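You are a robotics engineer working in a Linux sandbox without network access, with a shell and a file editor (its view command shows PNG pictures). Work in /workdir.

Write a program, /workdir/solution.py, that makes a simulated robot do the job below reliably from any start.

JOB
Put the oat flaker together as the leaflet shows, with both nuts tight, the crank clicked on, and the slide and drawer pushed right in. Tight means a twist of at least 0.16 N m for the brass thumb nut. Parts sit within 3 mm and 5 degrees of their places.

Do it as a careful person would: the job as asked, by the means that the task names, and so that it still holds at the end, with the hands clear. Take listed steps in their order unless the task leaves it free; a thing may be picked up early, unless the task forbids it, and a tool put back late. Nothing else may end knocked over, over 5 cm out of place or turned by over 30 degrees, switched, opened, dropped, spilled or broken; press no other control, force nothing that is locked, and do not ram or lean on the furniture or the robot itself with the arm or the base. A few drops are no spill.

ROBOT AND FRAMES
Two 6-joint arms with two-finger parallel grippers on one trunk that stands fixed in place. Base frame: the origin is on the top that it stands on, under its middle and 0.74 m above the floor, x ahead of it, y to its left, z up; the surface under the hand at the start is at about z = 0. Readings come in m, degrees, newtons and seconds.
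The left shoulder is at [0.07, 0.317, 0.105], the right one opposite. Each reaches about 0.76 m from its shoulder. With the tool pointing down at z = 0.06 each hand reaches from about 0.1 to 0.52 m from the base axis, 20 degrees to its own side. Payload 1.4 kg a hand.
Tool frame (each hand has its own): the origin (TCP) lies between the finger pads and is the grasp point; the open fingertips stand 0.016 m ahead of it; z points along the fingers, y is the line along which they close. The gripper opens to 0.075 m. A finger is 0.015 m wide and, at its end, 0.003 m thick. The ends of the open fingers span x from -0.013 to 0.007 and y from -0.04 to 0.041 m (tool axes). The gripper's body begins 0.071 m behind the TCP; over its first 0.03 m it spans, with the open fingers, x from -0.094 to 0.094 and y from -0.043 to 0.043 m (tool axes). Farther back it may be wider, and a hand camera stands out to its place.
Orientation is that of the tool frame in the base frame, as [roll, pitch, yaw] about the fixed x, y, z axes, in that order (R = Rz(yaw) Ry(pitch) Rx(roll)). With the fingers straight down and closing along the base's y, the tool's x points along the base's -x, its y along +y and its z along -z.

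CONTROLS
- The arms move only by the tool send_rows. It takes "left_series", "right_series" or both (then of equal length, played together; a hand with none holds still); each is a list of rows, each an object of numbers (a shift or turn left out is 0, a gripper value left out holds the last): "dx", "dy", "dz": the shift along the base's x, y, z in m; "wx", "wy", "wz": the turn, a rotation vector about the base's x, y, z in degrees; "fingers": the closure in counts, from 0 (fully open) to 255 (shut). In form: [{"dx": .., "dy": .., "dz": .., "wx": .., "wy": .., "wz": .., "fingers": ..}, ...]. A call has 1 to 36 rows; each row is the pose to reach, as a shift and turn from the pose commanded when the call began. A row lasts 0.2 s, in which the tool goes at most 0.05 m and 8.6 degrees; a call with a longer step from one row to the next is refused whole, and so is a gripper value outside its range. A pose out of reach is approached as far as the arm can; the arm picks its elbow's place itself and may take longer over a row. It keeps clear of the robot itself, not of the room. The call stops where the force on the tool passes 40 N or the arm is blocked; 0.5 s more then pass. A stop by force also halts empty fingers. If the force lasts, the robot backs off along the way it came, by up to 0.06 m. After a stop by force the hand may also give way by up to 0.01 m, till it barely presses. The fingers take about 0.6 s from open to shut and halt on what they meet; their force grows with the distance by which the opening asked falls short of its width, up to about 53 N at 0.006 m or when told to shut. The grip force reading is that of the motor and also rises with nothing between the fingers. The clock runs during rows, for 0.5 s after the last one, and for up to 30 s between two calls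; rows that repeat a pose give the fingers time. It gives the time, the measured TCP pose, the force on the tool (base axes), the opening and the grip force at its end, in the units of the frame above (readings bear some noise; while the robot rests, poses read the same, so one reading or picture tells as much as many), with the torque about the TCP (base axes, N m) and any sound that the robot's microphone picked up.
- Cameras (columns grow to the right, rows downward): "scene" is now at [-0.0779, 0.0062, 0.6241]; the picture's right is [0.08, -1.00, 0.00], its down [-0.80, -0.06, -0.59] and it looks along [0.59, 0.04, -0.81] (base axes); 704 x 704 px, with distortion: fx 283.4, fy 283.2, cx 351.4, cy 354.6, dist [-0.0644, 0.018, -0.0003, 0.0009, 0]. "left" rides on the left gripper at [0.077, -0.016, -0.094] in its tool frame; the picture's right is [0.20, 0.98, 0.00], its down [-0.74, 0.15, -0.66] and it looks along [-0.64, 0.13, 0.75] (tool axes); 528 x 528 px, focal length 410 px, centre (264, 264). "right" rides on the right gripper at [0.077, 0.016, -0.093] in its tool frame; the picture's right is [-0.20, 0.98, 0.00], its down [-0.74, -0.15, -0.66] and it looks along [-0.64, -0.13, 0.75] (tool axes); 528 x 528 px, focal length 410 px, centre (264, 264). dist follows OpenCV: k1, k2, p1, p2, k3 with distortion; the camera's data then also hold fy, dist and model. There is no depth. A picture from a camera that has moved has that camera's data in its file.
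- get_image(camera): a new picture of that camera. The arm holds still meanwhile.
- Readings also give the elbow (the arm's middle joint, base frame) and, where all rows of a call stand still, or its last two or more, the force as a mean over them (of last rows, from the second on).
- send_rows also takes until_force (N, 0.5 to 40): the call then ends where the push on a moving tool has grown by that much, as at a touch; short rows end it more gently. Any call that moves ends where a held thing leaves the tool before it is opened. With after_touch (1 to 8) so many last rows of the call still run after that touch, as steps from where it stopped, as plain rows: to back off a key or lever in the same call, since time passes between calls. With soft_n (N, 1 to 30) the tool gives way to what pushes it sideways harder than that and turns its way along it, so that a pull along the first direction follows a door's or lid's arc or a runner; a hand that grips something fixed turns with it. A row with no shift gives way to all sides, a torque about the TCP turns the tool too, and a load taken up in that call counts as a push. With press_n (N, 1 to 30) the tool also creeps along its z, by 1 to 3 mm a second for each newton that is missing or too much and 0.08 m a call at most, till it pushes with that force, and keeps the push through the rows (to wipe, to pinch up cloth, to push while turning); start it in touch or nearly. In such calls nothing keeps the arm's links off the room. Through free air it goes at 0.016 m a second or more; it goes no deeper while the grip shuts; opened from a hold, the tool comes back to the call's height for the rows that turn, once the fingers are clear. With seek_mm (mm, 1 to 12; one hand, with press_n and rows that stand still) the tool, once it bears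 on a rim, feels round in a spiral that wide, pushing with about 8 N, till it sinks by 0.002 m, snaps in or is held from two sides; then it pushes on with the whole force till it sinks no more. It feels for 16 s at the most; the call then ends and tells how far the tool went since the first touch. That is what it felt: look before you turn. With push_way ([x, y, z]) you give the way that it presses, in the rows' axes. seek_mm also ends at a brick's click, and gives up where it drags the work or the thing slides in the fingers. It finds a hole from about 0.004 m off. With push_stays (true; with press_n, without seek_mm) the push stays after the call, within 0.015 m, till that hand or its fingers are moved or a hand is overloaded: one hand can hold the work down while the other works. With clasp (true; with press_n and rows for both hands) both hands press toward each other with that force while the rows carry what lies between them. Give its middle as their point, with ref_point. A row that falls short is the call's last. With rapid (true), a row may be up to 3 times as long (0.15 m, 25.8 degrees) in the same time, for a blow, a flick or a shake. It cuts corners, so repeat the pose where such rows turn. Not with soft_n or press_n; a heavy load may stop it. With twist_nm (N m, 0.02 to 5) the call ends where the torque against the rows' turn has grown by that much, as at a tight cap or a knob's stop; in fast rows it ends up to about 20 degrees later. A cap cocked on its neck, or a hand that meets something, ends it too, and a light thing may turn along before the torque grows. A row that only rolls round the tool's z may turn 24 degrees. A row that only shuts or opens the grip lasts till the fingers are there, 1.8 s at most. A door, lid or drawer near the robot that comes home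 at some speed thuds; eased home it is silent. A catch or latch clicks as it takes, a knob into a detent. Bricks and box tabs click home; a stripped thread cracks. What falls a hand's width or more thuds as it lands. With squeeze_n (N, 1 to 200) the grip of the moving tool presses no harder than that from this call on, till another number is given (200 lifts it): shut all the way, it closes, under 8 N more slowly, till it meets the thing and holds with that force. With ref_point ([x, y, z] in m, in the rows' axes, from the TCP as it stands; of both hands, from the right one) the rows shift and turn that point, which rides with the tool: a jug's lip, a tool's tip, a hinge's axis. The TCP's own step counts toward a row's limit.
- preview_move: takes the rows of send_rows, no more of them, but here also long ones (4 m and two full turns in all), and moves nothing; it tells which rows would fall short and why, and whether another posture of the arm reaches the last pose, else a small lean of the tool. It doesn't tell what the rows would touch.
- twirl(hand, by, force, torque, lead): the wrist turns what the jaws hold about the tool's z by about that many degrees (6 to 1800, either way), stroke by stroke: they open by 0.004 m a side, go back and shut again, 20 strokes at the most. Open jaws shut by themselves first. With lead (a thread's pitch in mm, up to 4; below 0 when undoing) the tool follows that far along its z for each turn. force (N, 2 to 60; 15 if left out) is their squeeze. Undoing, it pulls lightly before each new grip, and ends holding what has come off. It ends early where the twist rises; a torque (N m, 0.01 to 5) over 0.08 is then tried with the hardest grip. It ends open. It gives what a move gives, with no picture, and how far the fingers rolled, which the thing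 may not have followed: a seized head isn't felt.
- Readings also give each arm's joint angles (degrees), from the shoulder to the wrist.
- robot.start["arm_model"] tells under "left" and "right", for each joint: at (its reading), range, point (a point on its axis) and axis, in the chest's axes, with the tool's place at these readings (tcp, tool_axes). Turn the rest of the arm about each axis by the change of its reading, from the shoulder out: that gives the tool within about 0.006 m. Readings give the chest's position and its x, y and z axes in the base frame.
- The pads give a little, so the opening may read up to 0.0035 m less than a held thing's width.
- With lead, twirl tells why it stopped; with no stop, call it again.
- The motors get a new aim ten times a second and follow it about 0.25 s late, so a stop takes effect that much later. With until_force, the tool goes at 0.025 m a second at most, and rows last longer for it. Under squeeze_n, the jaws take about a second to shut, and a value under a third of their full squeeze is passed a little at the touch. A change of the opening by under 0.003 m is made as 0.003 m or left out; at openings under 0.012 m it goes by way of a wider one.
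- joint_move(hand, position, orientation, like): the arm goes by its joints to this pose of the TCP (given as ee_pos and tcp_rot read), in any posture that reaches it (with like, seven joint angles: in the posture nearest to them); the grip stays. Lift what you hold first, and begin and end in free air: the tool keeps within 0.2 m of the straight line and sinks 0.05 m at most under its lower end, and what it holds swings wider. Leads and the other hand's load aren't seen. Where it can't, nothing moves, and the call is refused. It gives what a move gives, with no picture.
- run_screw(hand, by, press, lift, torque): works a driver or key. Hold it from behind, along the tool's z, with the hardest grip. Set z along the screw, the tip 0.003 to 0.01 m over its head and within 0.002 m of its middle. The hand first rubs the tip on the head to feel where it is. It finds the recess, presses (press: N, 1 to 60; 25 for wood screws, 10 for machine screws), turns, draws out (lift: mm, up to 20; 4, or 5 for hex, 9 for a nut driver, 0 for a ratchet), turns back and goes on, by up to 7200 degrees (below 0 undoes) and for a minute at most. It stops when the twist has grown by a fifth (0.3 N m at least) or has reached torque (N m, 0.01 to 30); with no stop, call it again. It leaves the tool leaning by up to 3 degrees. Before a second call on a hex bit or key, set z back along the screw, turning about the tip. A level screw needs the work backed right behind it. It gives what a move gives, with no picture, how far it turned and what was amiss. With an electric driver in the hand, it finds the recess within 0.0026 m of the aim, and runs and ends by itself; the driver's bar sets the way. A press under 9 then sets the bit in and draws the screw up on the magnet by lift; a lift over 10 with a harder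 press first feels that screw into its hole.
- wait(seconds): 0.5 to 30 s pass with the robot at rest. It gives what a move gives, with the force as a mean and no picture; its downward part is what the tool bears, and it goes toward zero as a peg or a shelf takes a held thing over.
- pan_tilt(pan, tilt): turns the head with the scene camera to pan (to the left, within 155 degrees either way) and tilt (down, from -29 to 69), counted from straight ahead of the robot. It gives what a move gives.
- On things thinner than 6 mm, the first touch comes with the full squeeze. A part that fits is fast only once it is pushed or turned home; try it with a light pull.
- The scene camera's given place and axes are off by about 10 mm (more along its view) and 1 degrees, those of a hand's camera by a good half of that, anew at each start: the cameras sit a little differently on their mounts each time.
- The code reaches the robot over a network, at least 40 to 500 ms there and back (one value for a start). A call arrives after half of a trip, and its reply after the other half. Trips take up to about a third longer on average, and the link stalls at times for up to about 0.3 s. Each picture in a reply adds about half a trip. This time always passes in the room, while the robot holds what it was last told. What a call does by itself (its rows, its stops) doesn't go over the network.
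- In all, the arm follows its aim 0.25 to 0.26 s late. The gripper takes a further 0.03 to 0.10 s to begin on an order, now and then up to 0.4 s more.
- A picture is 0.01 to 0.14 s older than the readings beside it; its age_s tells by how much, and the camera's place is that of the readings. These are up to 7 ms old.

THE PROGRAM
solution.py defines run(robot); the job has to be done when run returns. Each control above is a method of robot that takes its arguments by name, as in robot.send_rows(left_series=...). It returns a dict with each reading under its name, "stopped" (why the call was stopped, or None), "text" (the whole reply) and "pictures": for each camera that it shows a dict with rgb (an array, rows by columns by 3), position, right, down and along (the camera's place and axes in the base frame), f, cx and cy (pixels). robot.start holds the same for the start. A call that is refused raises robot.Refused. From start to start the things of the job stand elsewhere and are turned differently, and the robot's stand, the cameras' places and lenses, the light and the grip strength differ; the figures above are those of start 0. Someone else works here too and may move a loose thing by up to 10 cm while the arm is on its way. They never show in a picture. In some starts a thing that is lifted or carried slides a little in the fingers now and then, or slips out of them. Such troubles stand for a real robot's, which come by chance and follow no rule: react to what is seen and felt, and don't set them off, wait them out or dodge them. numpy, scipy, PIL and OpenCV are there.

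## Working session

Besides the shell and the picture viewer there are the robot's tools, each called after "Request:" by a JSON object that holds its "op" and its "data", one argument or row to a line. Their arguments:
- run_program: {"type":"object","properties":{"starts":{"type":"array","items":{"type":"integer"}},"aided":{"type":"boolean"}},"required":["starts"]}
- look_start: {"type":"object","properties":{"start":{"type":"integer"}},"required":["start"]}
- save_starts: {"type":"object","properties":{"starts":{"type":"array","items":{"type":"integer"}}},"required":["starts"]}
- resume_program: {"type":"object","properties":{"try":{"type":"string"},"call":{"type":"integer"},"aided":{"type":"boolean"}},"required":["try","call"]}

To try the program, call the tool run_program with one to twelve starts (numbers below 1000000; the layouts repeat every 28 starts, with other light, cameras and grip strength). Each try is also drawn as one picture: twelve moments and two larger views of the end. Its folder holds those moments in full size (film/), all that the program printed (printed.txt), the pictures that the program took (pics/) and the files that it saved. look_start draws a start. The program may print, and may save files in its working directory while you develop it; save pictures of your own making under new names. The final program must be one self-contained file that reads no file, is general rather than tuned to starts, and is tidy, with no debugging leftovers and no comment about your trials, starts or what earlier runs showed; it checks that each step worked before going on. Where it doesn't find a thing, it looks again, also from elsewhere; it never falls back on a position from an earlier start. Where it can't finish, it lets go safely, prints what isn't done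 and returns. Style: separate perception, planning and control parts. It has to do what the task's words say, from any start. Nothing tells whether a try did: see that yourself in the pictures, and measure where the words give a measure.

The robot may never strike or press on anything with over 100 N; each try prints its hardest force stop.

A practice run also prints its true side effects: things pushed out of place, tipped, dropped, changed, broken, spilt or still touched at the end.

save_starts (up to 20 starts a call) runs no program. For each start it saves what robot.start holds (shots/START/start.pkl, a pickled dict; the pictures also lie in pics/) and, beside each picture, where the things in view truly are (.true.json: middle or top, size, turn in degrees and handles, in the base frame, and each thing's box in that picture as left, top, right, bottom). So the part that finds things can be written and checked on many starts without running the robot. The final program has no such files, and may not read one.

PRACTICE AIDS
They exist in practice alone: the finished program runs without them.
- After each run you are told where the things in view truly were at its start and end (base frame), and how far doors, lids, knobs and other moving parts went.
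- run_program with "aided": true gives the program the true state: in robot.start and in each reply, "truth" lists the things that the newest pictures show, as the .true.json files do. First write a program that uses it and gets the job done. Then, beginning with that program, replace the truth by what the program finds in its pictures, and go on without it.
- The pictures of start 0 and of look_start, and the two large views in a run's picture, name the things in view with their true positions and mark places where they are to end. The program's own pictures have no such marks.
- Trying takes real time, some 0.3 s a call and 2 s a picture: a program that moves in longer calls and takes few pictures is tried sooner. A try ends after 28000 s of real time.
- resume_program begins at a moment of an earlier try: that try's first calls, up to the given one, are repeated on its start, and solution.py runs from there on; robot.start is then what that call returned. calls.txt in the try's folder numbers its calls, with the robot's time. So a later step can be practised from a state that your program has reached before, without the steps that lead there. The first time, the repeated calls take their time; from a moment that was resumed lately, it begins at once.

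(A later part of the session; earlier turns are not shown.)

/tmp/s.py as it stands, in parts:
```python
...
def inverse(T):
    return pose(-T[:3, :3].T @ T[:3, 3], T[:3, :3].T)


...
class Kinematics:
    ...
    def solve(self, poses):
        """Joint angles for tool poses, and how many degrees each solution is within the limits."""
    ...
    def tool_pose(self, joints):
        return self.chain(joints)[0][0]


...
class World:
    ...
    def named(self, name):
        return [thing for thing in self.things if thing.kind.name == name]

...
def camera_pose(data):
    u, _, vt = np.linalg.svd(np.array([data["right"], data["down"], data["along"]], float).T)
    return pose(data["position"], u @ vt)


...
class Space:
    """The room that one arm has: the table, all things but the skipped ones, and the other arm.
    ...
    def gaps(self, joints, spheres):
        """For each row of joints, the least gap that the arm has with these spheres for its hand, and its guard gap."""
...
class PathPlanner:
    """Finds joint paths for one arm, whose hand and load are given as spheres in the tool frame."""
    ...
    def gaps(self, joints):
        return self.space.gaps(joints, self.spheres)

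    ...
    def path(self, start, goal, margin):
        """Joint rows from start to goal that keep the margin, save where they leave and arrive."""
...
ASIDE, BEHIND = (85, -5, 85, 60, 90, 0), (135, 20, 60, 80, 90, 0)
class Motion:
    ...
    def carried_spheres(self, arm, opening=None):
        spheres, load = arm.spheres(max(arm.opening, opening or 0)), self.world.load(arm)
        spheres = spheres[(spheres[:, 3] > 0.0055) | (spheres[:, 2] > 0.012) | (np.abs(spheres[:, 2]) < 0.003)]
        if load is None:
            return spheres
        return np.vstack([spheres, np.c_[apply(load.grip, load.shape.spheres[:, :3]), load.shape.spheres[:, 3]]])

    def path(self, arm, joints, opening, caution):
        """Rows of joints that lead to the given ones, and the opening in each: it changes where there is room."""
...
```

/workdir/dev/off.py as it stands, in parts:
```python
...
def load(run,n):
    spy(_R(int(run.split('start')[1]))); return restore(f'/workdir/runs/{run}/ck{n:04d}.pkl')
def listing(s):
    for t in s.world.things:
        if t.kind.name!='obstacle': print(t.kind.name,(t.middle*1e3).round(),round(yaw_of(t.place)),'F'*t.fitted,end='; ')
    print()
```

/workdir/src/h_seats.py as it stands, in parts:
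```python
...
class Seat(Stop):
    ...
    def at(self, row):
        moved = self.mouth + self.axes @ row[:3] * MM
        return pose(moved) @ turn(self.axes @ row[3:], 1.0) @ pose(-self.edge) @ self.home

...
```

```bash
cd /workdir; ls runs/056_start63; head -c 1500 runs/056_start63/calls.txt; echo; tail -n 30 runs/056_start63/calls.txt | cut -c1-200; ls runs/056_start63/pics | tail -5
```

```text
calls.txt
film
film.png
pics
printed.txt
solution.py
1 2.8 s send_rows
2 2.9 s preview_move
3 7.4 s send_rows
4 8.2 s joint_move
5 10.9 s send_rows
6 11.0 s preview_move
7 15.6 s send_rows
8 16.4 s joint_move
9 17.6 s pan_tilt
10 17.7 s get_image
11 24.0 s preview_move
12 30.6 s send_rows
13 30.6 s get_image
14 31.0 s get_image
15 31.5 s preview_move
16 33.9 s send_rows
17 34.0 s get_image
18 34.5 s preview_move
19 39.1 s send_rows
20 39.1 s get_image
21 39.7 s preview_move
22 43.6 s send_rows
23 43.7 s get_image
24 44.1 s preview_move
25 47.5 s send_rows
26 47.5 s get_image
27 48.0 s preview_move
28 50.2 s send_rows
29 50.3 s get_image
30 50.7 s preview_move
31 54.3 s send_rows
32 54.3 s get_image
33 54.9 s preview_move
34 60.1 s send_rows
35 60.9 s joint_move
36 61.0 s preview_move
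37 65.7 s send_rows
38 65.8 s get_image
39 66.1 s get_image
40 66.7 s preview_move
41 70.0 s send_rows
42 70.1 s get_image
43 70.6 s preview_move
44 72.4 s send_rows
45 72.4 s get_image
46 73.0 s preview_move
47 75.8 s send_rows
48 75.9 s get_image
49 76.5 s preview_move
50 79.3 s send_rows
51 79.4 s get_image
52 80.0 s preview_move
53 82.2 s send_rows
54 82.2 s get_image
55 82.7 s preview_move
56 87.9 s send_rows
57 88.0 s get_image
58 88.7 s preview_move
59 92.2 s send_rows
60 93.0 s joint_move
61 93.0 s get_image
62 94.2 s preview_move
63 98.8 s send_rows
64 98.9 s preview_move
65 104.7 s send_rows
66 104.7 s get_image
67 105.2 s preview_move
68 112.9 s send_rows
69 113.0 s preview_move
70 115.2 s send_rows
71 116.2 s pan_tilt
72 116.3 s get_ima
834 1403.5 s get_image
835 1403.7 s preview_move
836 1403.7 s get_image
837 1403.8 s get_image
838 1405.6 s send_rows
839 1405.6 s get_image
840 1405.7 s get_image
841 1409.5 s send_rows
842 1411.1 s send_rows
843 1411.8 s send_rows
844 1412.6 s send_rows
845 1413.3 s send_rows
846 1413.4 s get_image
847 1413.5 s get_image
848 1415.2 s preview_move
849 1421.2 s send_rows
850 1422.0 s joint_move
851 1422.8 s preview_move
852 1427.6 s send_rows
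853 1427.6 s get_image
854 1429.3 s send_rows
855 1432.8 s send_rows
856 1433.8 s send_rows
857 1434.5 s send_rows
858 1434.7 s preview_move
859 1439.2 s send_rows
860 1440.0 s joint_move
861 1440.1 s get_image
862 1454.3 s preview_move
863 1456.5 s send_rows
908_right.png
914_right.json
914_right.png
922_right.json
922_right.png
```

View /workdir/runs/056_start63/film.png

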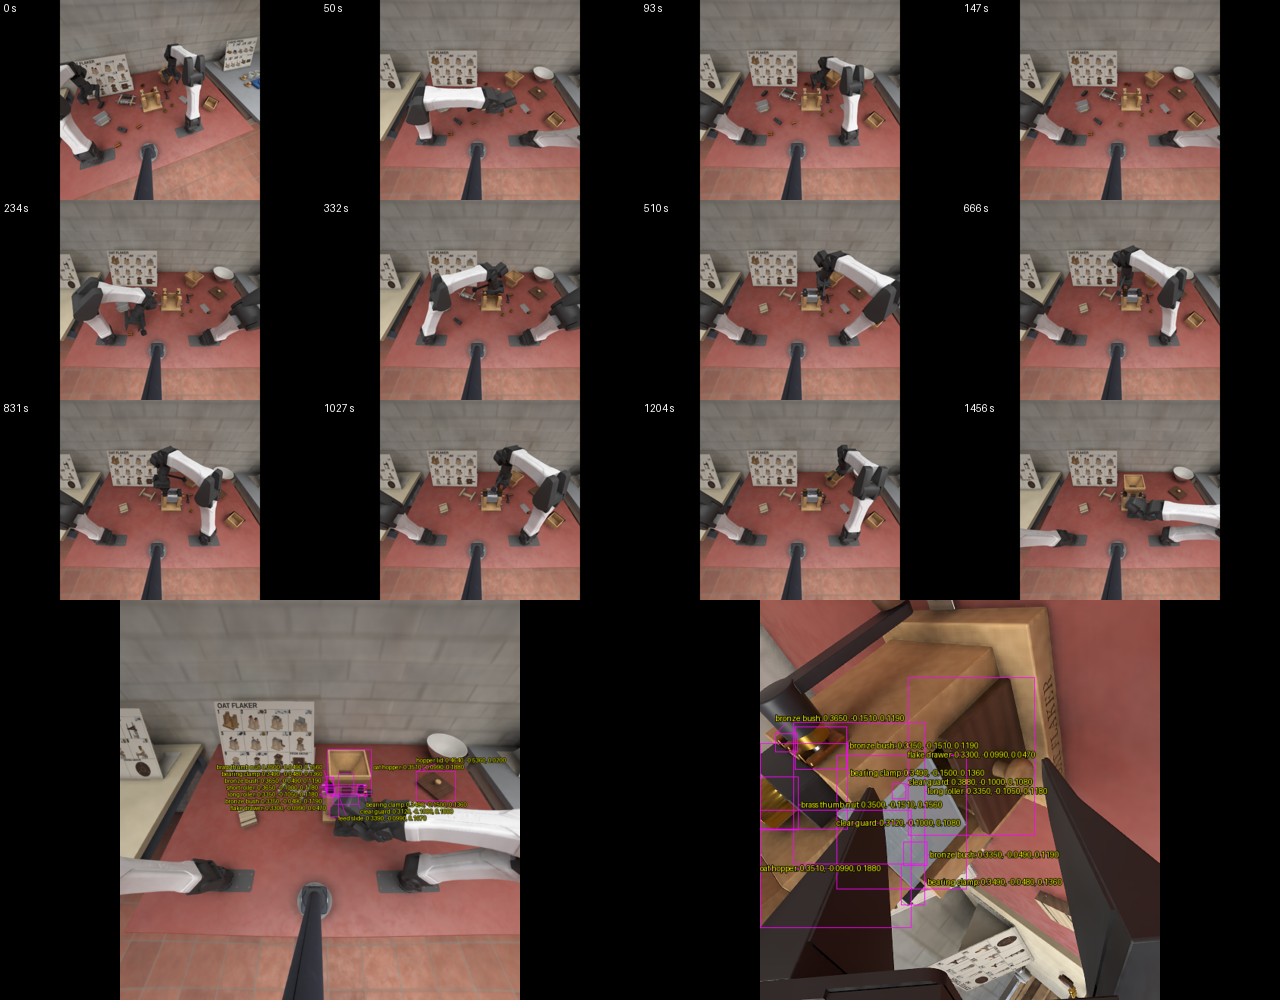

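View /workdir/runs/056_start64/film.png

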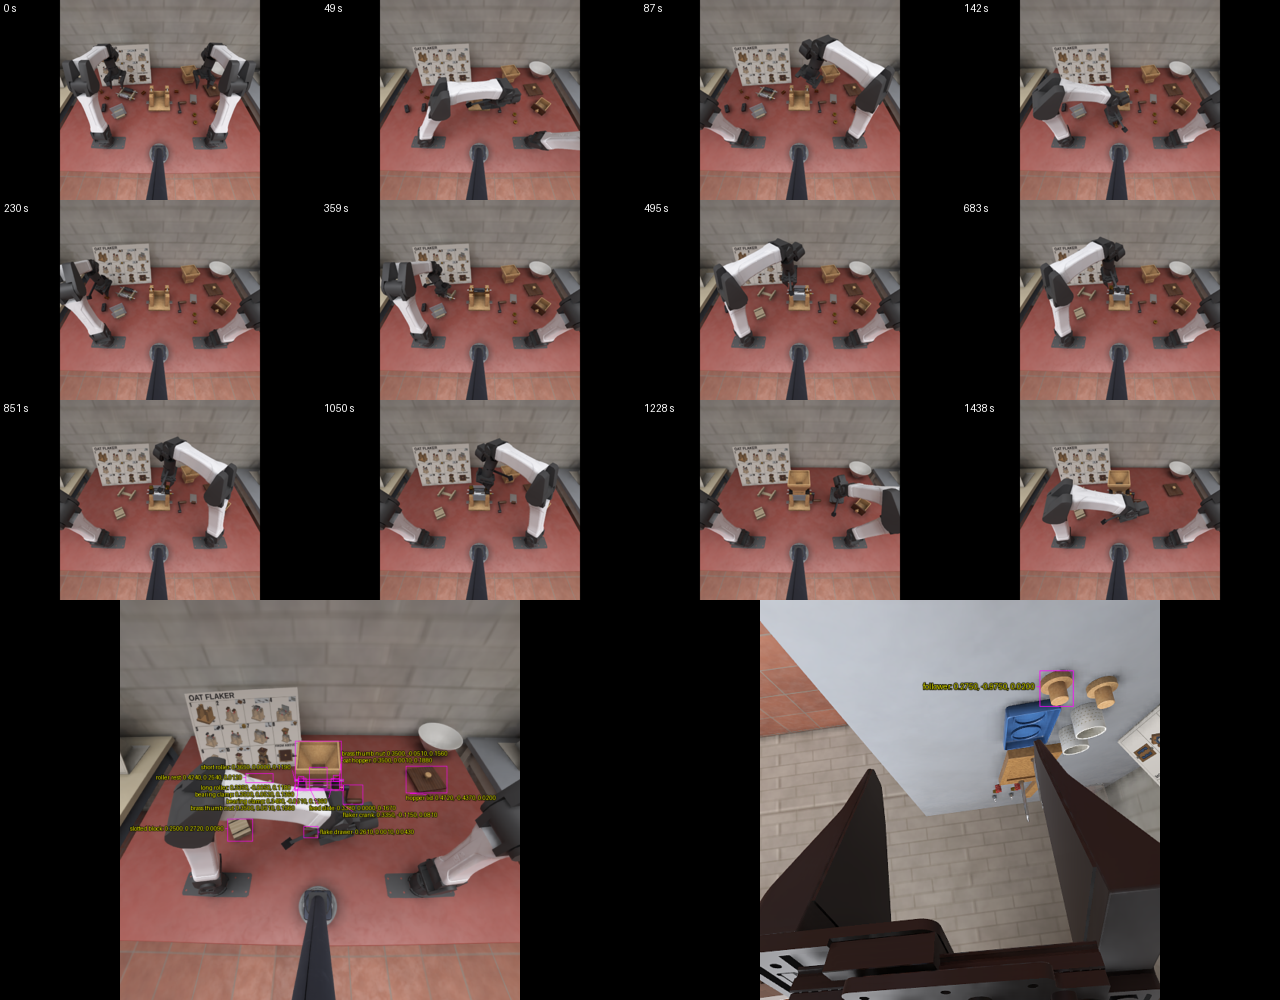

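```bash
cd /workdir; tail -n 32 runs/056_start64/calls.txt | tr '\n' ';' | cut -c1-900; echo; ls runs/056_start64/pics | wc -l; ls runs/056_start64/pics | sort -n | tail -8; cat runs/056_start63/pics/922_right.json | cut -c1-600; cat dev/ov.py; cat dev/off.py
```

```text
697 1384.1 s preview_move;698 1385.5 s send_rows;699 1387.5 s preview_move;700 1392.6 s send_rows;701 1393.0 s get_image;702 1393.7 s preview_move;703 1394.2 s preview_move;704 1395.9 s send_rows;705 1396.3 s get_image;706 1397.0 s preview_move;707 1397.5 s preview_move;708 1402.5 s send_rows;709 1402.9 s get_image;710 1405.0 s send_rows;711 1405.5 s get_image;712 1409.6 s send_rows;713 1411.5 s send_rows;714 1412.7 s send_rows;715 1414.3 s send_rows;716 1415.4 s send_rows;717 1415.8 s get_image;718 1417.5 s preview_move;719 1423.2 s send_rows;720 1424.3 s joint_move;721 1424.7 s get_image;722 1427.2 s send_rows;723 1431.7 s send_rows;724 1433.0 s send_rows;725 1434.4 s send_rows;726 1434.8 s preview_move;727 1437.3 s send_rows;728 1437.7 s get_image;

298
773_left.json
773_left.png
779_left.json
779_left.png
783_left.json
783_left.png
791_left.json
791_left.png
{"position": [0.1711, -0.2231, 0.1462], "right": [-0.6943, 0.3382, -0.6352], "down": [-0.38, 0.5773, 0.7227], "along": [0.6112, 0.7432, -0.2723], "f": 409.7, "cx": 264.0, "cy": 264.0, "age_s": 0.022}
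"""ov.py run cols size pattern... : sheet of overlays"""
import sys,glob,cv2,numpy as np,os
run=sys.argv[1]; D=sorted(glob.glob('/workdir/runs/*/'))[-1] if run=='-' else sorted(glob.glob(f'/workdir/runs/{run}/') or glob.glob(f'/workdir/runs/{run}*/'))[0]
cols,size=int(sys.argv[2]),int(sys.argv[3]); ims=[]
for p in sys.argv[4:]:
    p,*box=p.split(':')
    for f in sorted(glob.glob(D+p+'*jpg')+glob.glob(D+p+'*.png')):
        im=cv2.imread(f)
        if f.endswith(('left.png','right.png')): im=im[::-1,::-1]
        if box: x,y,w=[int(float(v)*im.shape[0]) for v in box[0].split(',')]; im=im[y:y+w,x:x+w]
        im=cv2.resize(im,(size,size),interpolation=cv2.INTER_AREA if size<im.shape[0] else cv2.INTER_CUBIC); cv2.putText(im,os.path.basename(f)[:-4],(4,16),0,.5,(0,255,255),1); ims.append(im)
ims=ims[:24]
while len(ims)%cols: ims.append(np.zeros_like(ims[0]))
cv2.imwrite('/workdir/view/a.png',np.vstack([np.hstack(ims[i:i+cols]) for i in range(0,len(ims),cols)]))
"""exec this for offline work with checkpoints: s=load('037_start24',111)"""
import os; os.chdir('/tmp')
exec(open('/workdir/dev/harness.py').read())
class _R:
    Refused=KeyError
    def __init__(s,n): s.start=pickle.load(open(f'/workdir/shots/{n%28}/start.pkl','rb'))
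def load(run,n):
    spy(_R(int(run.split('start')[1]))); return restore(f'/workdir/runs/{run}/ck{n:04d}.pkl')
def listing(s):
    for t in s.world.things:
        if t.kind.name!='obstacle': print(t.kind.name,(t.middle*1e3).round(),round(yaw_of(t.place)),'F'*t.fitted,end='; ')
    print()
```

```bash
cd /workdir; ls runs/056_start64/pics | sort -n | grep png | tail -6 | tr '\n' ' '; python3 dev/ov.py 056_start64 4 400 'pics/77[0-9]_*' 'pics/78*' 'pics/79*'; for n in 783 791; do cat runs/056_start64/pics/${n}_left.json; echo; done; ls runs/056_start64/film
```

```text
767_right.png 771_left.png 773_left.png 779_left.png 783_left.png 791_left.png {"position": [0.0783, 0.0315, 0.091], "right": [0.3893, 0.7434, 0.5439], "down": [-0.0048, -0.5889, 0.8082], "along": [0.9212, -0.3172, -0.2256], "f": 409.7, "cx": 264.0, "cy": 264.0, "age_s": 0.05}
{"position": [0.1443, 0.0705, 0.1199], "right": [0.6583, 0.5207, 0.5437], "down": [-0.086, -0.6655, 0.7414], "along": [0.7478, -0.5349, -0.3933], "f": 409.7, "cx": 264.0, "cy": 264.0, "age_s": 0.049}
00_0s.png
01_49s.png
02_87s.png
03_142s.png
04_230s.png
05_359s.png
06_495s.png
07_683s.png
08_851s.png
09_1050s.png
10_1228s.png
11_1438s.png
```

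View /workdir/view/a.png

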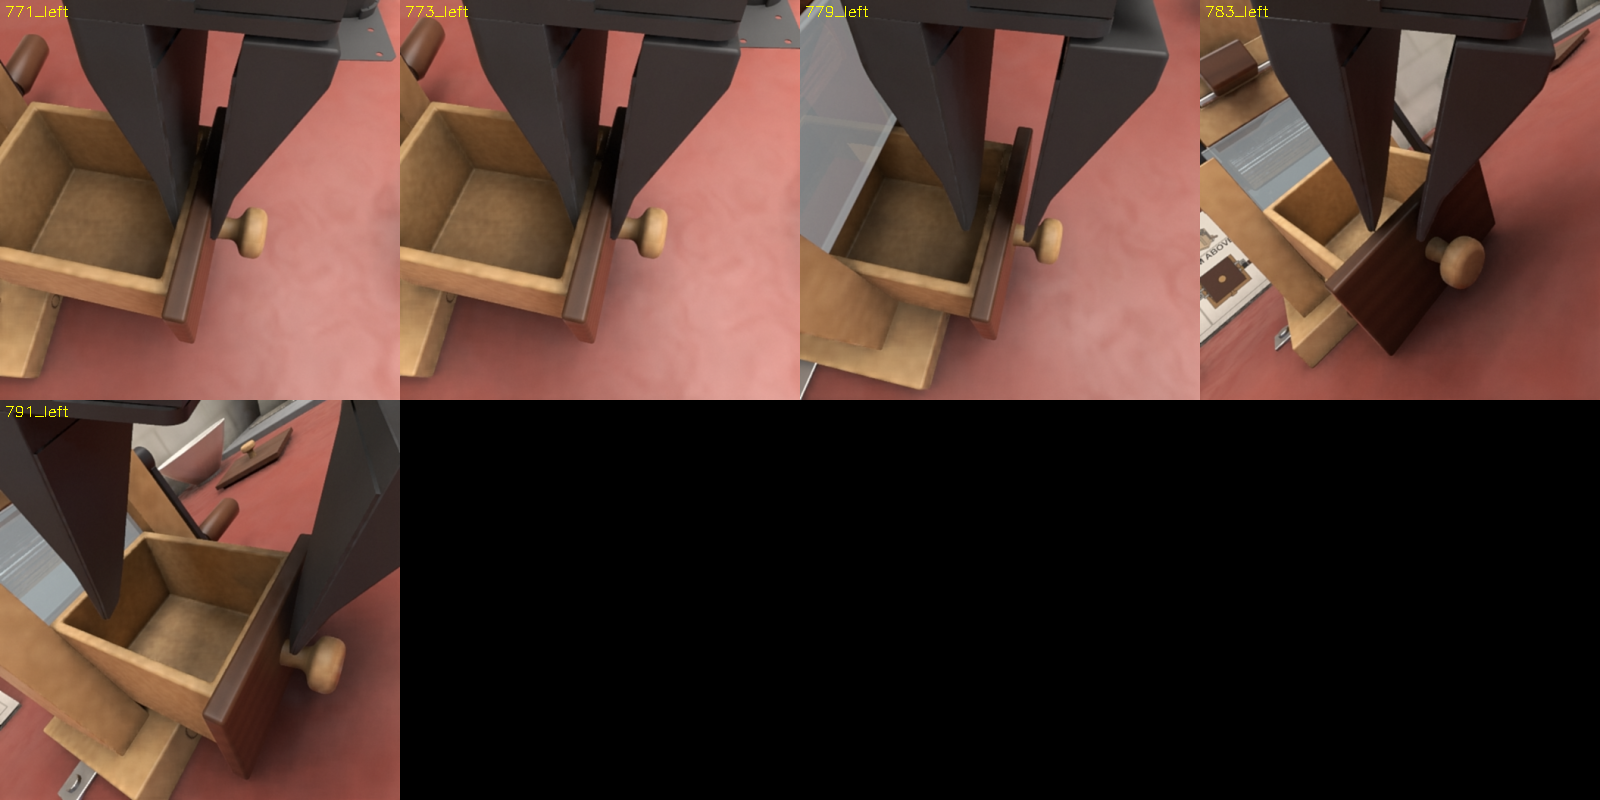

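```bash
cd /workdir; awk '{print $4,$5,$6}' runs/056_start*/calls.txt | sort | uniq -c; ls runs/056_start62/pics | sort -n | grep png | tail -60 | tr '\n' ' '; python3 - <<'EOF'
import glob,os,cv2,numpy as np
fs=sorted(glob.glob('/workdir/runs/056_start62/pics/*.png'),key=lambda f:int(os.path.basename(f).split('_')[0]))[-8:]
ims=[cv2.resize(cv2.imread(f)[::-1,::-1],(400,400)) for f in fs]
for f,i in zip(fs,ims): cv2.putText(i,os.path.basename(f),(4,16),0,.5,(0,255,255),1)
cv2.imwrite('/workdir/view/a.png',np.vstack([np.hstack(ims[:4]),np.hstack(ims[4:])]))
EOF
```

```text
   2455 get_image  
    493 joint_move  
     28 pan_tilt  
   2249 preview_move  
   6843 send_rows  
1171_left.png 1182_right.png 1187_left.png 1196_right.png 1202_left.png 1212_right.png 1215_right.png 1221_left.png 1230_right.png 1235_left.png 1245_right.png 1250_left.png 1260_right.png 1266_left.png 1276_right.png 1279_right.png 1284_left.png 1293_right.png 1298_left.png 1308_right.png 1314_left.png 1324_right.png 1329_left.png 1339_right.png 1342_right.png 1347_left.png 1356_right.png 1361_left.png 1373_right.png 1378_left.png 1387_right.png 1392_left.png 1402_right.png 1405_right.png 1410_left.png 1419_right.png 1426_left.png 1436_right.png 1441_left.png 1450_right.png 1455_left.png 1465_right.png 1468_right.png 1473_left.png 1483_right.png 1489_left.png 1499_right.png 1504_left.png 1513_right.png 1518_left.png 1528_right.png 1531_right.png 1537_left.png 1546_right.png 1552_left.png 1562_right.png 1567_left.png 1576_right.png 1581_left.png 1591_right.png 
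```

View /workdir/view/a.png

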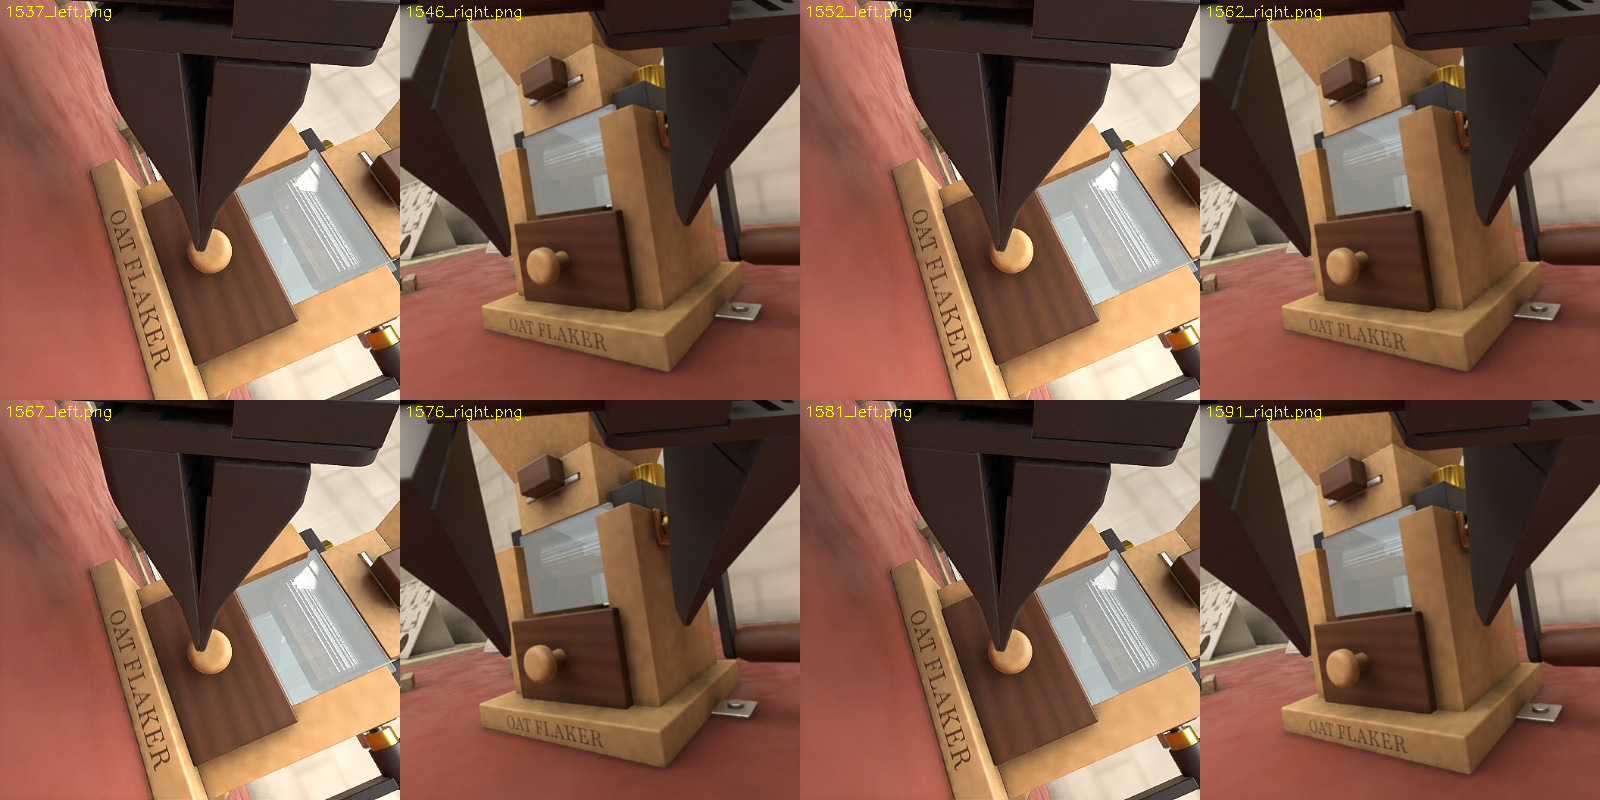

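```bash
cd /workdir; for k in drawer slide; do grep -H "error $k" runs/04[6-9]*/log.txt | sed -E 's/runs.(.*).log.txt:\[[^]]*\] error [a-z]+/\1/' | awk '{l[$1]=$0} END{for(k in l) print l[k]}' | sort | cut -c1-70; echo; done; sed -n 76,104p src/c_parts.py | cut -c1-150; grep -n "class Picture" -A32 src/f_vision.py
```

```text
047_start41 [ 0.57  1.44 -0.03 -0.26 -0.42 -0.28]
047_start46 [ 0.55  0.28 -0.11 -0.24 -0.21 -0.34]
047_start66 [-0.18 -0.06  0.78 -0.46 -1.01 -0.57]
049_start48 [ 0.37 -0.52  0.37 -0.39 -0.59 -0.38]
049_start49 [ 0.17  0.86  0.48  0.38 -0.68  0.61]
049_start50 [-0.05 -0.75  0.71 -0.37 -0.2  -0.5 ]
049_start51 [-1.31 -1.02  0.75  0.18 -0.93  1.14]
049_start52 [ 0.36  0.4   0.26  0.34 -0.41  0.4 ]
049_start53 [ 0.34 -0.94  0.4   0.38 -0.81  0.55]
049_start54 [ 0.25 -0.45  0.35 -0.48 -0.24 -0.46]
049_start55 [ 0.36  1.19  0.19 -0.39 -0.72 -0.42]

047_start41 [-0.15  0.69 -0.12 -0.06  0.07 -0.99]
047_start46 [ 0.46  1.56 -0.27  0.4  -0.53 -1.96]
047_start66 [-0.53 -0.15 -0.64  0.54 -0.01 -1.29]
049_start48 [ 0.99  1.73 -0.68  0.41 -1.29 -1.31]
049_start49 [-0.2  -0.74 -0.05 -0.41 -0.01  0.96]
049_start50 [ 0.48  1.23 -0.67  0.51 -0.67 -0.71]
049_start51 [-1.29 -0.01  0.1  -0.11  0.72  1.2 ]
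049_start52 [ 0.38 -1.39 -0.42  0.   -0.27  1.58]
049_start53 [ 0.06 -1.11 -0.57  0.11  1.85  0.8 ]
049_start54 [ 0.16  0.95 -0.64  0.41 -0.23 -1.05]
049_start55 [-0.18  1.12 -0.48  0.03  1.66 -0.84]



def drawer_shape():
    solids = [block((0, 90.2), (-38.2, 38.2), (0, 3.5)), block((-7.85, 0), (-45.9, 45.9), (0, 56.5))]
    solids += [block((0, 90.2), (38.2 * side, 33.5 * side), (3.5, 51.2)) for side in BOTH]
    solids += [block(xs, (-33.5, 33.5), (3.5, 51.2)) for xs in ((0, 3.7), (85.5, 90.2))]
    return Shape(solids + [rod(0, (0, 29.8), 5.5, (-7.85, -18.7), 0.5, 18), knob(0, (0, 29.8), 11, -18.7, -30.1)])


def lid_shape():
    return Shape([block((-61.2, 61.2), (-61.2, 61.2), (0, 7.8)), block((-53.2, 53.2), (-53.2, 53.2), (-6, 0), 0.3),
                  rod(2, (0, 0), 6.1, (7.8, 25.5), 0.5, 18), knob(2, (0, 0), 12.9, 25.5, 32.7)])


def rest_shape():
    bars = [block((-47, 47), (side * 46, side * 58), (0, 24), 0.5) for side in BOTH]
    return Shape(bars + [block((-12, 12), (-46, 46), (0, 4.2), 0.3)])


def leaflet_shape():
    board = [(x + thickness, y, z) for x, z in ((0, 0), (137, 264)) for y in (-211, 211) for thickness in (0, 2)]
    return Shape([Solid(board), block((2, 190), (-211, 211), (0, 3), 0)], spacing=0.006)


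FRAME, BUSH, CLAMP, CRANK = frame_shape(), bush_shape(), clamp_shape(), crank_shape()
HOPPER, SLIDE, DRAWER, LID, REST = hopper_shape(), slide_shape(), drawer_shape(), lid_shape(), rest_shape()
SHORT_ROLLER = roller_shape(80)
LONG_ROLLER = roller_shape(92, rod(1, (0, 0), 8, (-80, -72), 1.5))
LEAFLET, BOWL = leaflet_shape(), Shape([lathed(2, (0, 0), [(0, 35), (35, 72), (74, 95)])], spacing=0.004)
11:class Picture:
12-    """One camera picture.  Points are given to it in the camera's own frame."""
13-
14-    def __init__(self, data):
15-        self.pose, self.arm = camera_pose(data), None
16-        self.rgb = np.asarray(data["rgb"])[..., :3].astype(np.float32)
17-        self.size = self.rgb.shape[0]
18-        self.f = float(data["f"])
19-        self.centre = np.array([data["cx"], data["cy"]], float) - 0.5
20-        if data.get("dist") is not None:
21-            K = np.array([[self.f, 0, self.centre[0]], [0, data["fy"], self.centre[1]], [0, 0, 1]])
22-            square = K.copy()
23-            square[1, 1] = self.f
24-            self.rgb = cv2.undistort(self.rgb, K, np.array(data["dist"], float), None, square)
25-        self.smooth = cv2.GaussianBlur(self.rgb, (0, 0), 0.6)
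26-        self.blockers = []
27-        self._maps = {}
28-
29-    def project(self, points):
30-        return points[..., :2] / np.maximum(points[..., 2:], 1e-3) * self.f + self.centre
31-
32-    def rays(self, pixels):
33-        flat = (np.asarray(pixels, float) - self.centre) / self.f
34-        return np.concatenate([flat, np.ones_like(flat[..., :1])], -1)
35-
36-    def inside(self, pixels, border=3):
37-        return ((pixels > border) & (pixels < self.size - 1 - border)).all(-1)
38-
39-    def sample(self, pixels, image=None):
40-        grid = np.asarray(pixels, np.float32).reshape(len(pixels), -1, 2)
41-        image = self.smooth if image is None else image
42-        return cv2.remap(image, grid, None, cv2.INTER_LINEAR, borderMode=cv2.BORDER_REPLICATE)
43-
```

View /workdir/runs/056_start56/film.png

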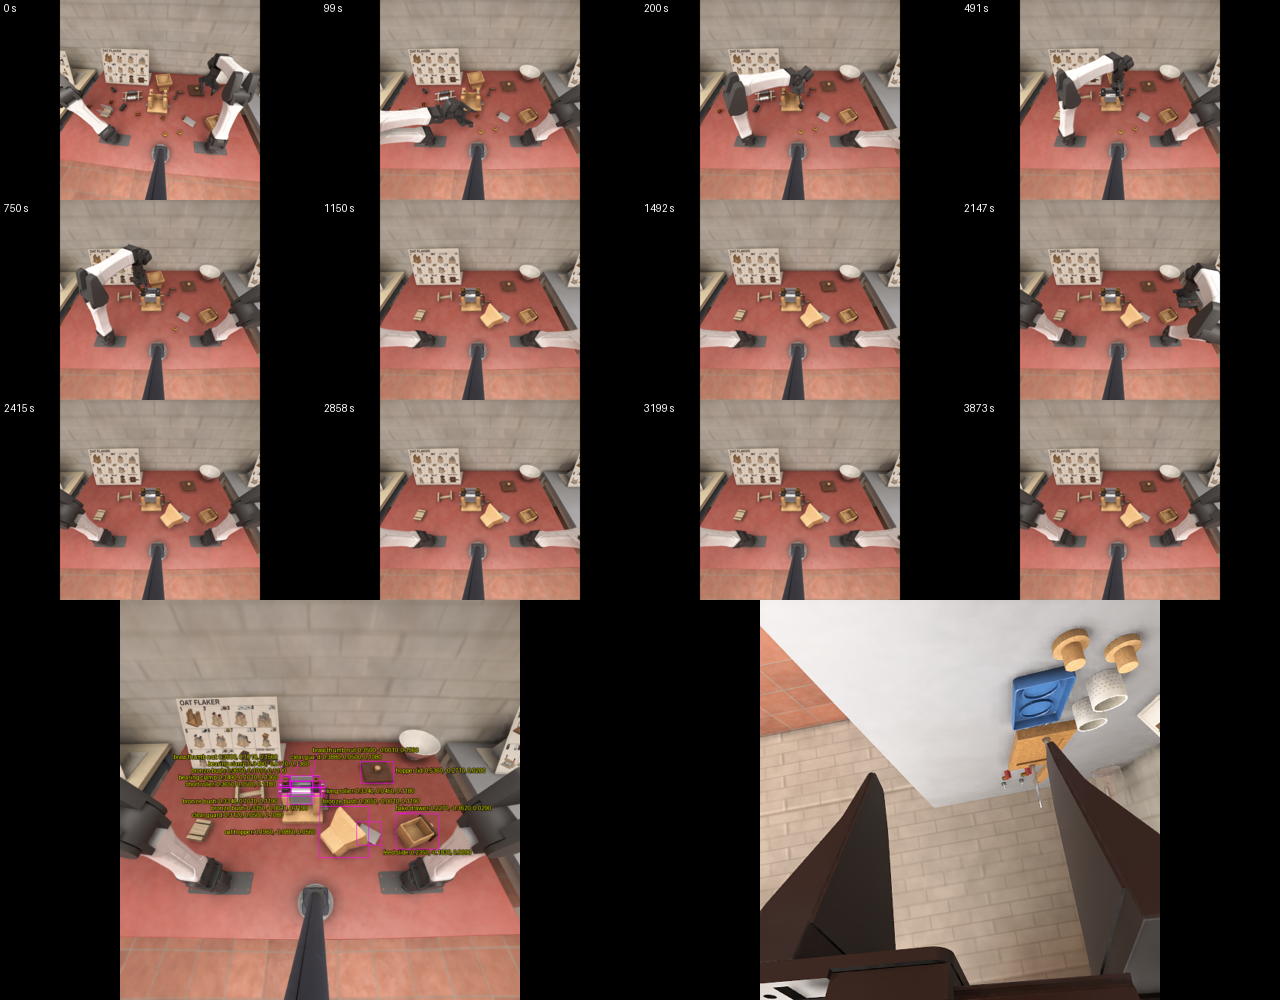

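```bash
cd /workdir; cat > dev/pics.py <<'EOF'
"""pics.py run first last [step] : sheet of raw pictures by number; prints camera places"""
import sys,glob,os,cv2,numpy as np,json
D='/workdir/runs/%s/pics/'%sys.argv[1]; a,b=int(sys.argv[2]),int(sys.argv[3]); st=int(sys.argv[4]) if len(sys.argv)>4 else 1
num=lambda f:int(os.path.basename(f).split('_')[0])
fs=[f for f in sorted(glob.glob(D+'*.png'),key=num) if a<=num(f)<=b][::st][:40]
cols=8 if len(fs)>24 else 6 if len(fs)>12 else 4; size=1600//cols; ims=[]
for f in fs:
    im=cv2.imread(f); im=im if 'scene' in f else im[::-1,::-1]
    im=cv2.resize(im,(size,size),interpolation=cv2.INTER_AREA); cv2.putText(im,os.path.basename(f)[:-4],(4,16),0,.5,(0,255,255),1); ims.append(im)
while len(ims)%cols: ims.append(np.zeros_like(ims[0]))
cv2.imwrite('/workdir/view/a.png',np.vstack([np.hstack(ims[i:i+cols]) for i in range(0,len(ims),cols)]))
print(len(fs))
EOF
ls runs/056_start56/pics | grep png | wc -l;  ls runs/056_start56/pics | sort -n | tail -1; grep pan_tilt runs/056_start56/calls.txt | tr '\n' ';'
```

```text
390
2056_left.png
9 16.4 s pan_tilt;76 126.1 s pan_tilt;677 1151.2 s pan_tilt;840 1491.6 s pan_tilt;1004 1833.2 s pan_tilt;1167 2173.2 s pan_tilt;1331 2516.1 s pan_tilt;1495 2857.5 s pan_tilt;1659 3199.0 s pan_tilt;1823 3539.4 s pan_tilt;
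```

```bash
cd /workdir; sed -n 625,678p runs/056_start56/calls.txt | awk '{printf "%s:%s:%s ", $1,$2,substr($4,1,4)}'; ls runs/056_start56/pics | sort -n | grep png | awk -F_ '$1>660 && $1<760' | tr '\n' ' '; python3 dev/pics.py 056_start56 680 752
```

```text
625:1077.0:prev 626:1080.2:send 627:1080.3:get_ 628:1082.7:send 629:1083.8:send 630:1085.0:send 631:1085.2:get_ 632:1085.7:prev 633:1088.7:send 634:1089.1:prev 635:1093.8:send 636:1094.0:get_ 637:1094.2:prev 638:1094.4:get_ 639:1094.6:get_ 640:1096.7:send 641:1096.8:get_ 642:1097.0:get_ 643:1099.2:send 644:1101.7:send 645:1103.1:send 646:1103.3:get_ 647:1103.5:get_ 648:1105.7:send 649:1108.3:send 650:1109.8:send 651:1109.9:get_ 652:1110.1:get_ 653:1112.3:send 654:1114.8:send 655:1116.3:send 656:1116.4:get_ 657:1116.6:get_ 658:1118.8:send 659:1121.2:send 660:1122.7:send 661:1122.8:get_ 662:1123.0:get_ 663:1125.3:send 664:1127.9:send 665:1129.3:send 666:1129.5:get_ 667:1129.7:get_ 668:1132.0:send 669:1135.0:send 670:1135.2:prev 671:1136.1:send 672:1136.3:prev 673:1142.8:send 674:1143.6:join 675:1143.8:prev 676:1150.0:send 677:1151.2:pan_ 678:1151.3:get_ 674_right.png 680_left.png 683_left.png 687_left.png 693_right.png 695_left.png 696_right.png 698_left.png 699_right.png 703_left.png 704_right.png 708_left.png 709_right.png 713_left.png 714_right.png 718_left.png 719_right.png 723_left.png 724_right.png 736_scene.png 739_left.png 744_right.png 749_left.png 754_right.png 759_left.png 22
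```

View /workdir/view/a.png

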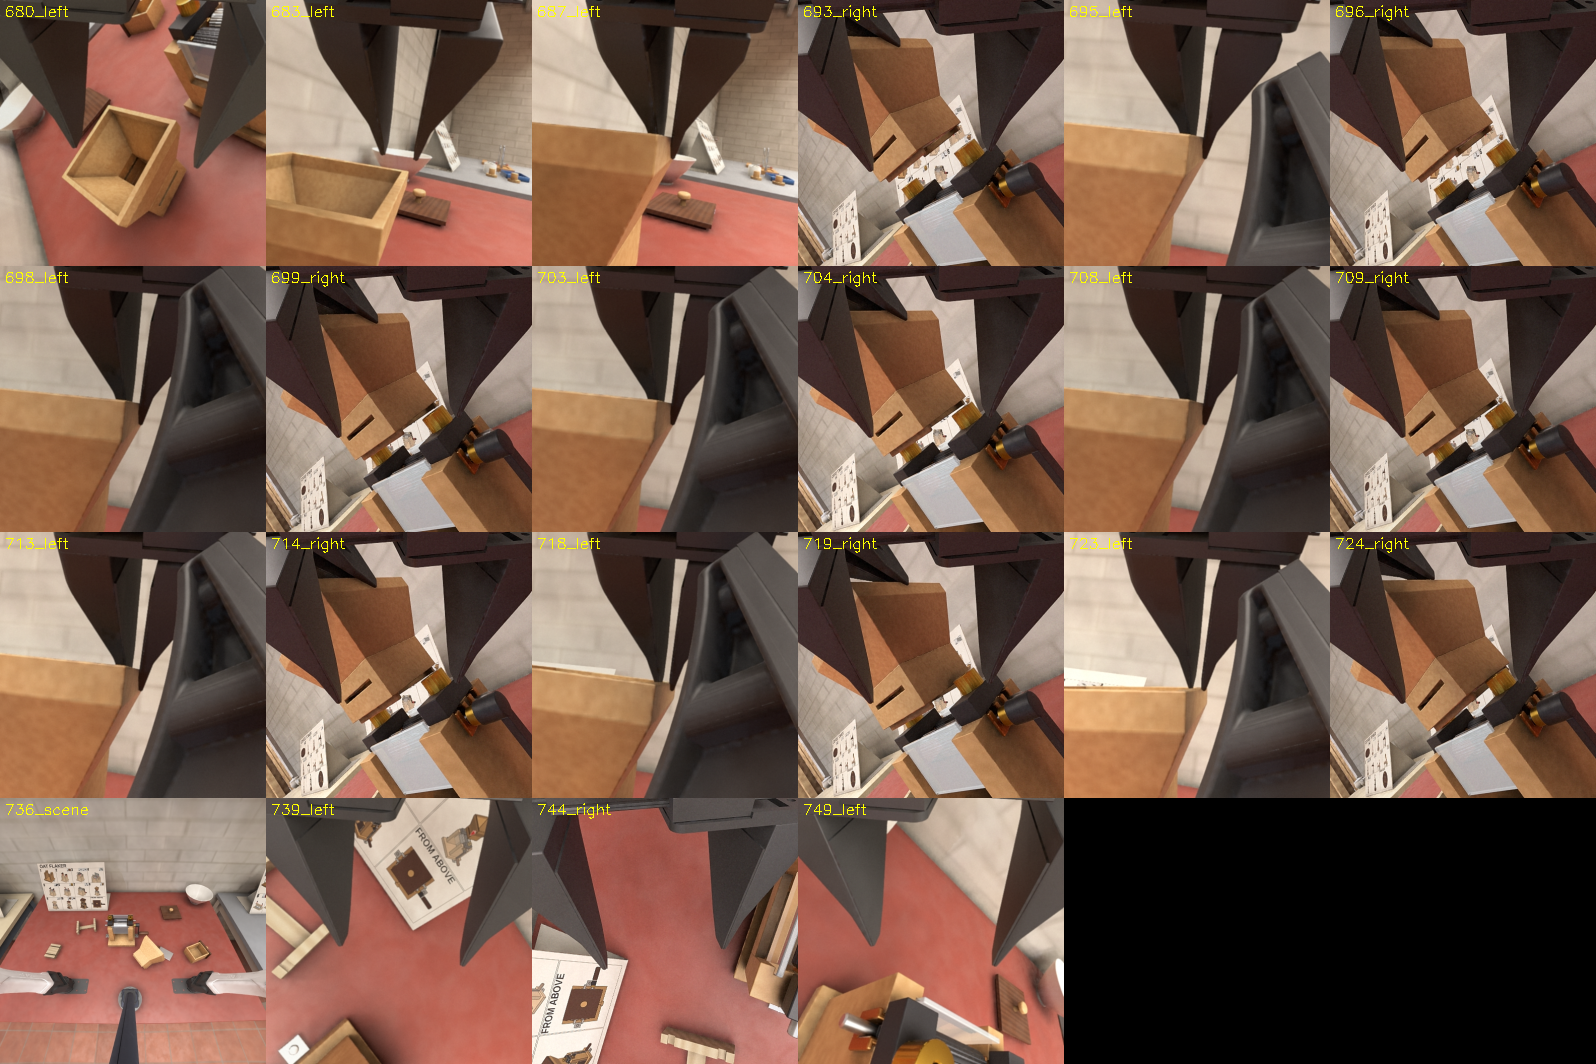

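```bash
cd /workdir; grep -H "\] frame" runs/049*/log.txt | cut -c1-90; grep -H "CHECKPOINT drawer" runs/049*/log.txt | cut -c1-50; cat > /tmp/t.py <<'EOF'
exec(open('/workdir/dev/off.py').read())
import sys
s=load(sys.argv[1],int(sys.argv[2])); listing(s)
a=s.right; d=json.load(open('/workdir/runs/056_start63/pics/922_right.json'))
T=camera_pose(d)@inverse(a.nominal_camera); q,sl=a.nominal.solve(T); q=q[0]; print(q,sl,T[:3,3])
a.aim=q; a.read_pose=T; a.opening=0.075; a.correction[:]=0
l=s.left; l.aim=np.array(ASIDE,float); l.read_pose=l.nominal.tool_pose(l.aim)
lid=s.world.named('lid')[0]; lid.place=lid.kind.at(np.array([.464,-.536,0]),0,lid.kind.lying[0])
for opening in (None,0.075):
  for caution in (0,0.02):
    p=PathPlanner(Space(s.world,a,caution=caution),s.carried_spheres(a,opening)); print('gaps',p.gaps(q[None])*1e3)
    t=time.time(); rows,_=s.path(a,np.array(ASIDE,float)*[-1,1,1,1,1,1],opening,caution); print(opening,caution,None if rows is None else len(rows),time.time()-t)
EOF
```

```text
runs/049_start48/log.txt:[61 109s r107 c22] frame [345.35 -52.19] -0.13410757725499603
runs/049_start49/log.txt:[61 98s r97 c19] frame [343.28   0.84] 0.22671386624619638
runs/049_start50/log.txt:[57 86s r87 c15] frame [343.4   -3.99] -0.9382348221746589
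runs/049_start51/log.txt:[61 101s r100 c21] frame [358.07  51.88] 0.854891532606517
runs/049_start52/log.txt:[57 89s r86 c16] frame [352.96 113.14] 2.107862534011899
runs/049_start53/log.txt:[57 100s r91 c15] frame [354.01  48.7 ] 0.17671566771960143
runs/049_start54/log.txt:[59 104s r99 c18] frame [355.88  -3.78] -1.281848095330584
runs/049_start55/log.txt:[57 117s r99 c15] frame [341.94 -98.9 ] 0.557348450907511
runs/049_start48/log.txt:[774 1391s r1475 c94] CHE
runs/049_start49/log.txt:[961 1655s r1803 c136] CH
runs/049_start50/log.txt:[1066 1846s r1885 c162] C
runs/049_start51/log.txt:[916 1597s r1771 c103] CH
runs/049_start52/log.txt:[753 1260s r1313 c82] CHE
runs/049_start53/log.txt:[847 1673s r1766 c87] CHE
runs/049_start54/log.txt:[950 1798s r1925 c113] CH
runs/049_start55/log.txt:[823 1752s r1815 c81] CHE
```

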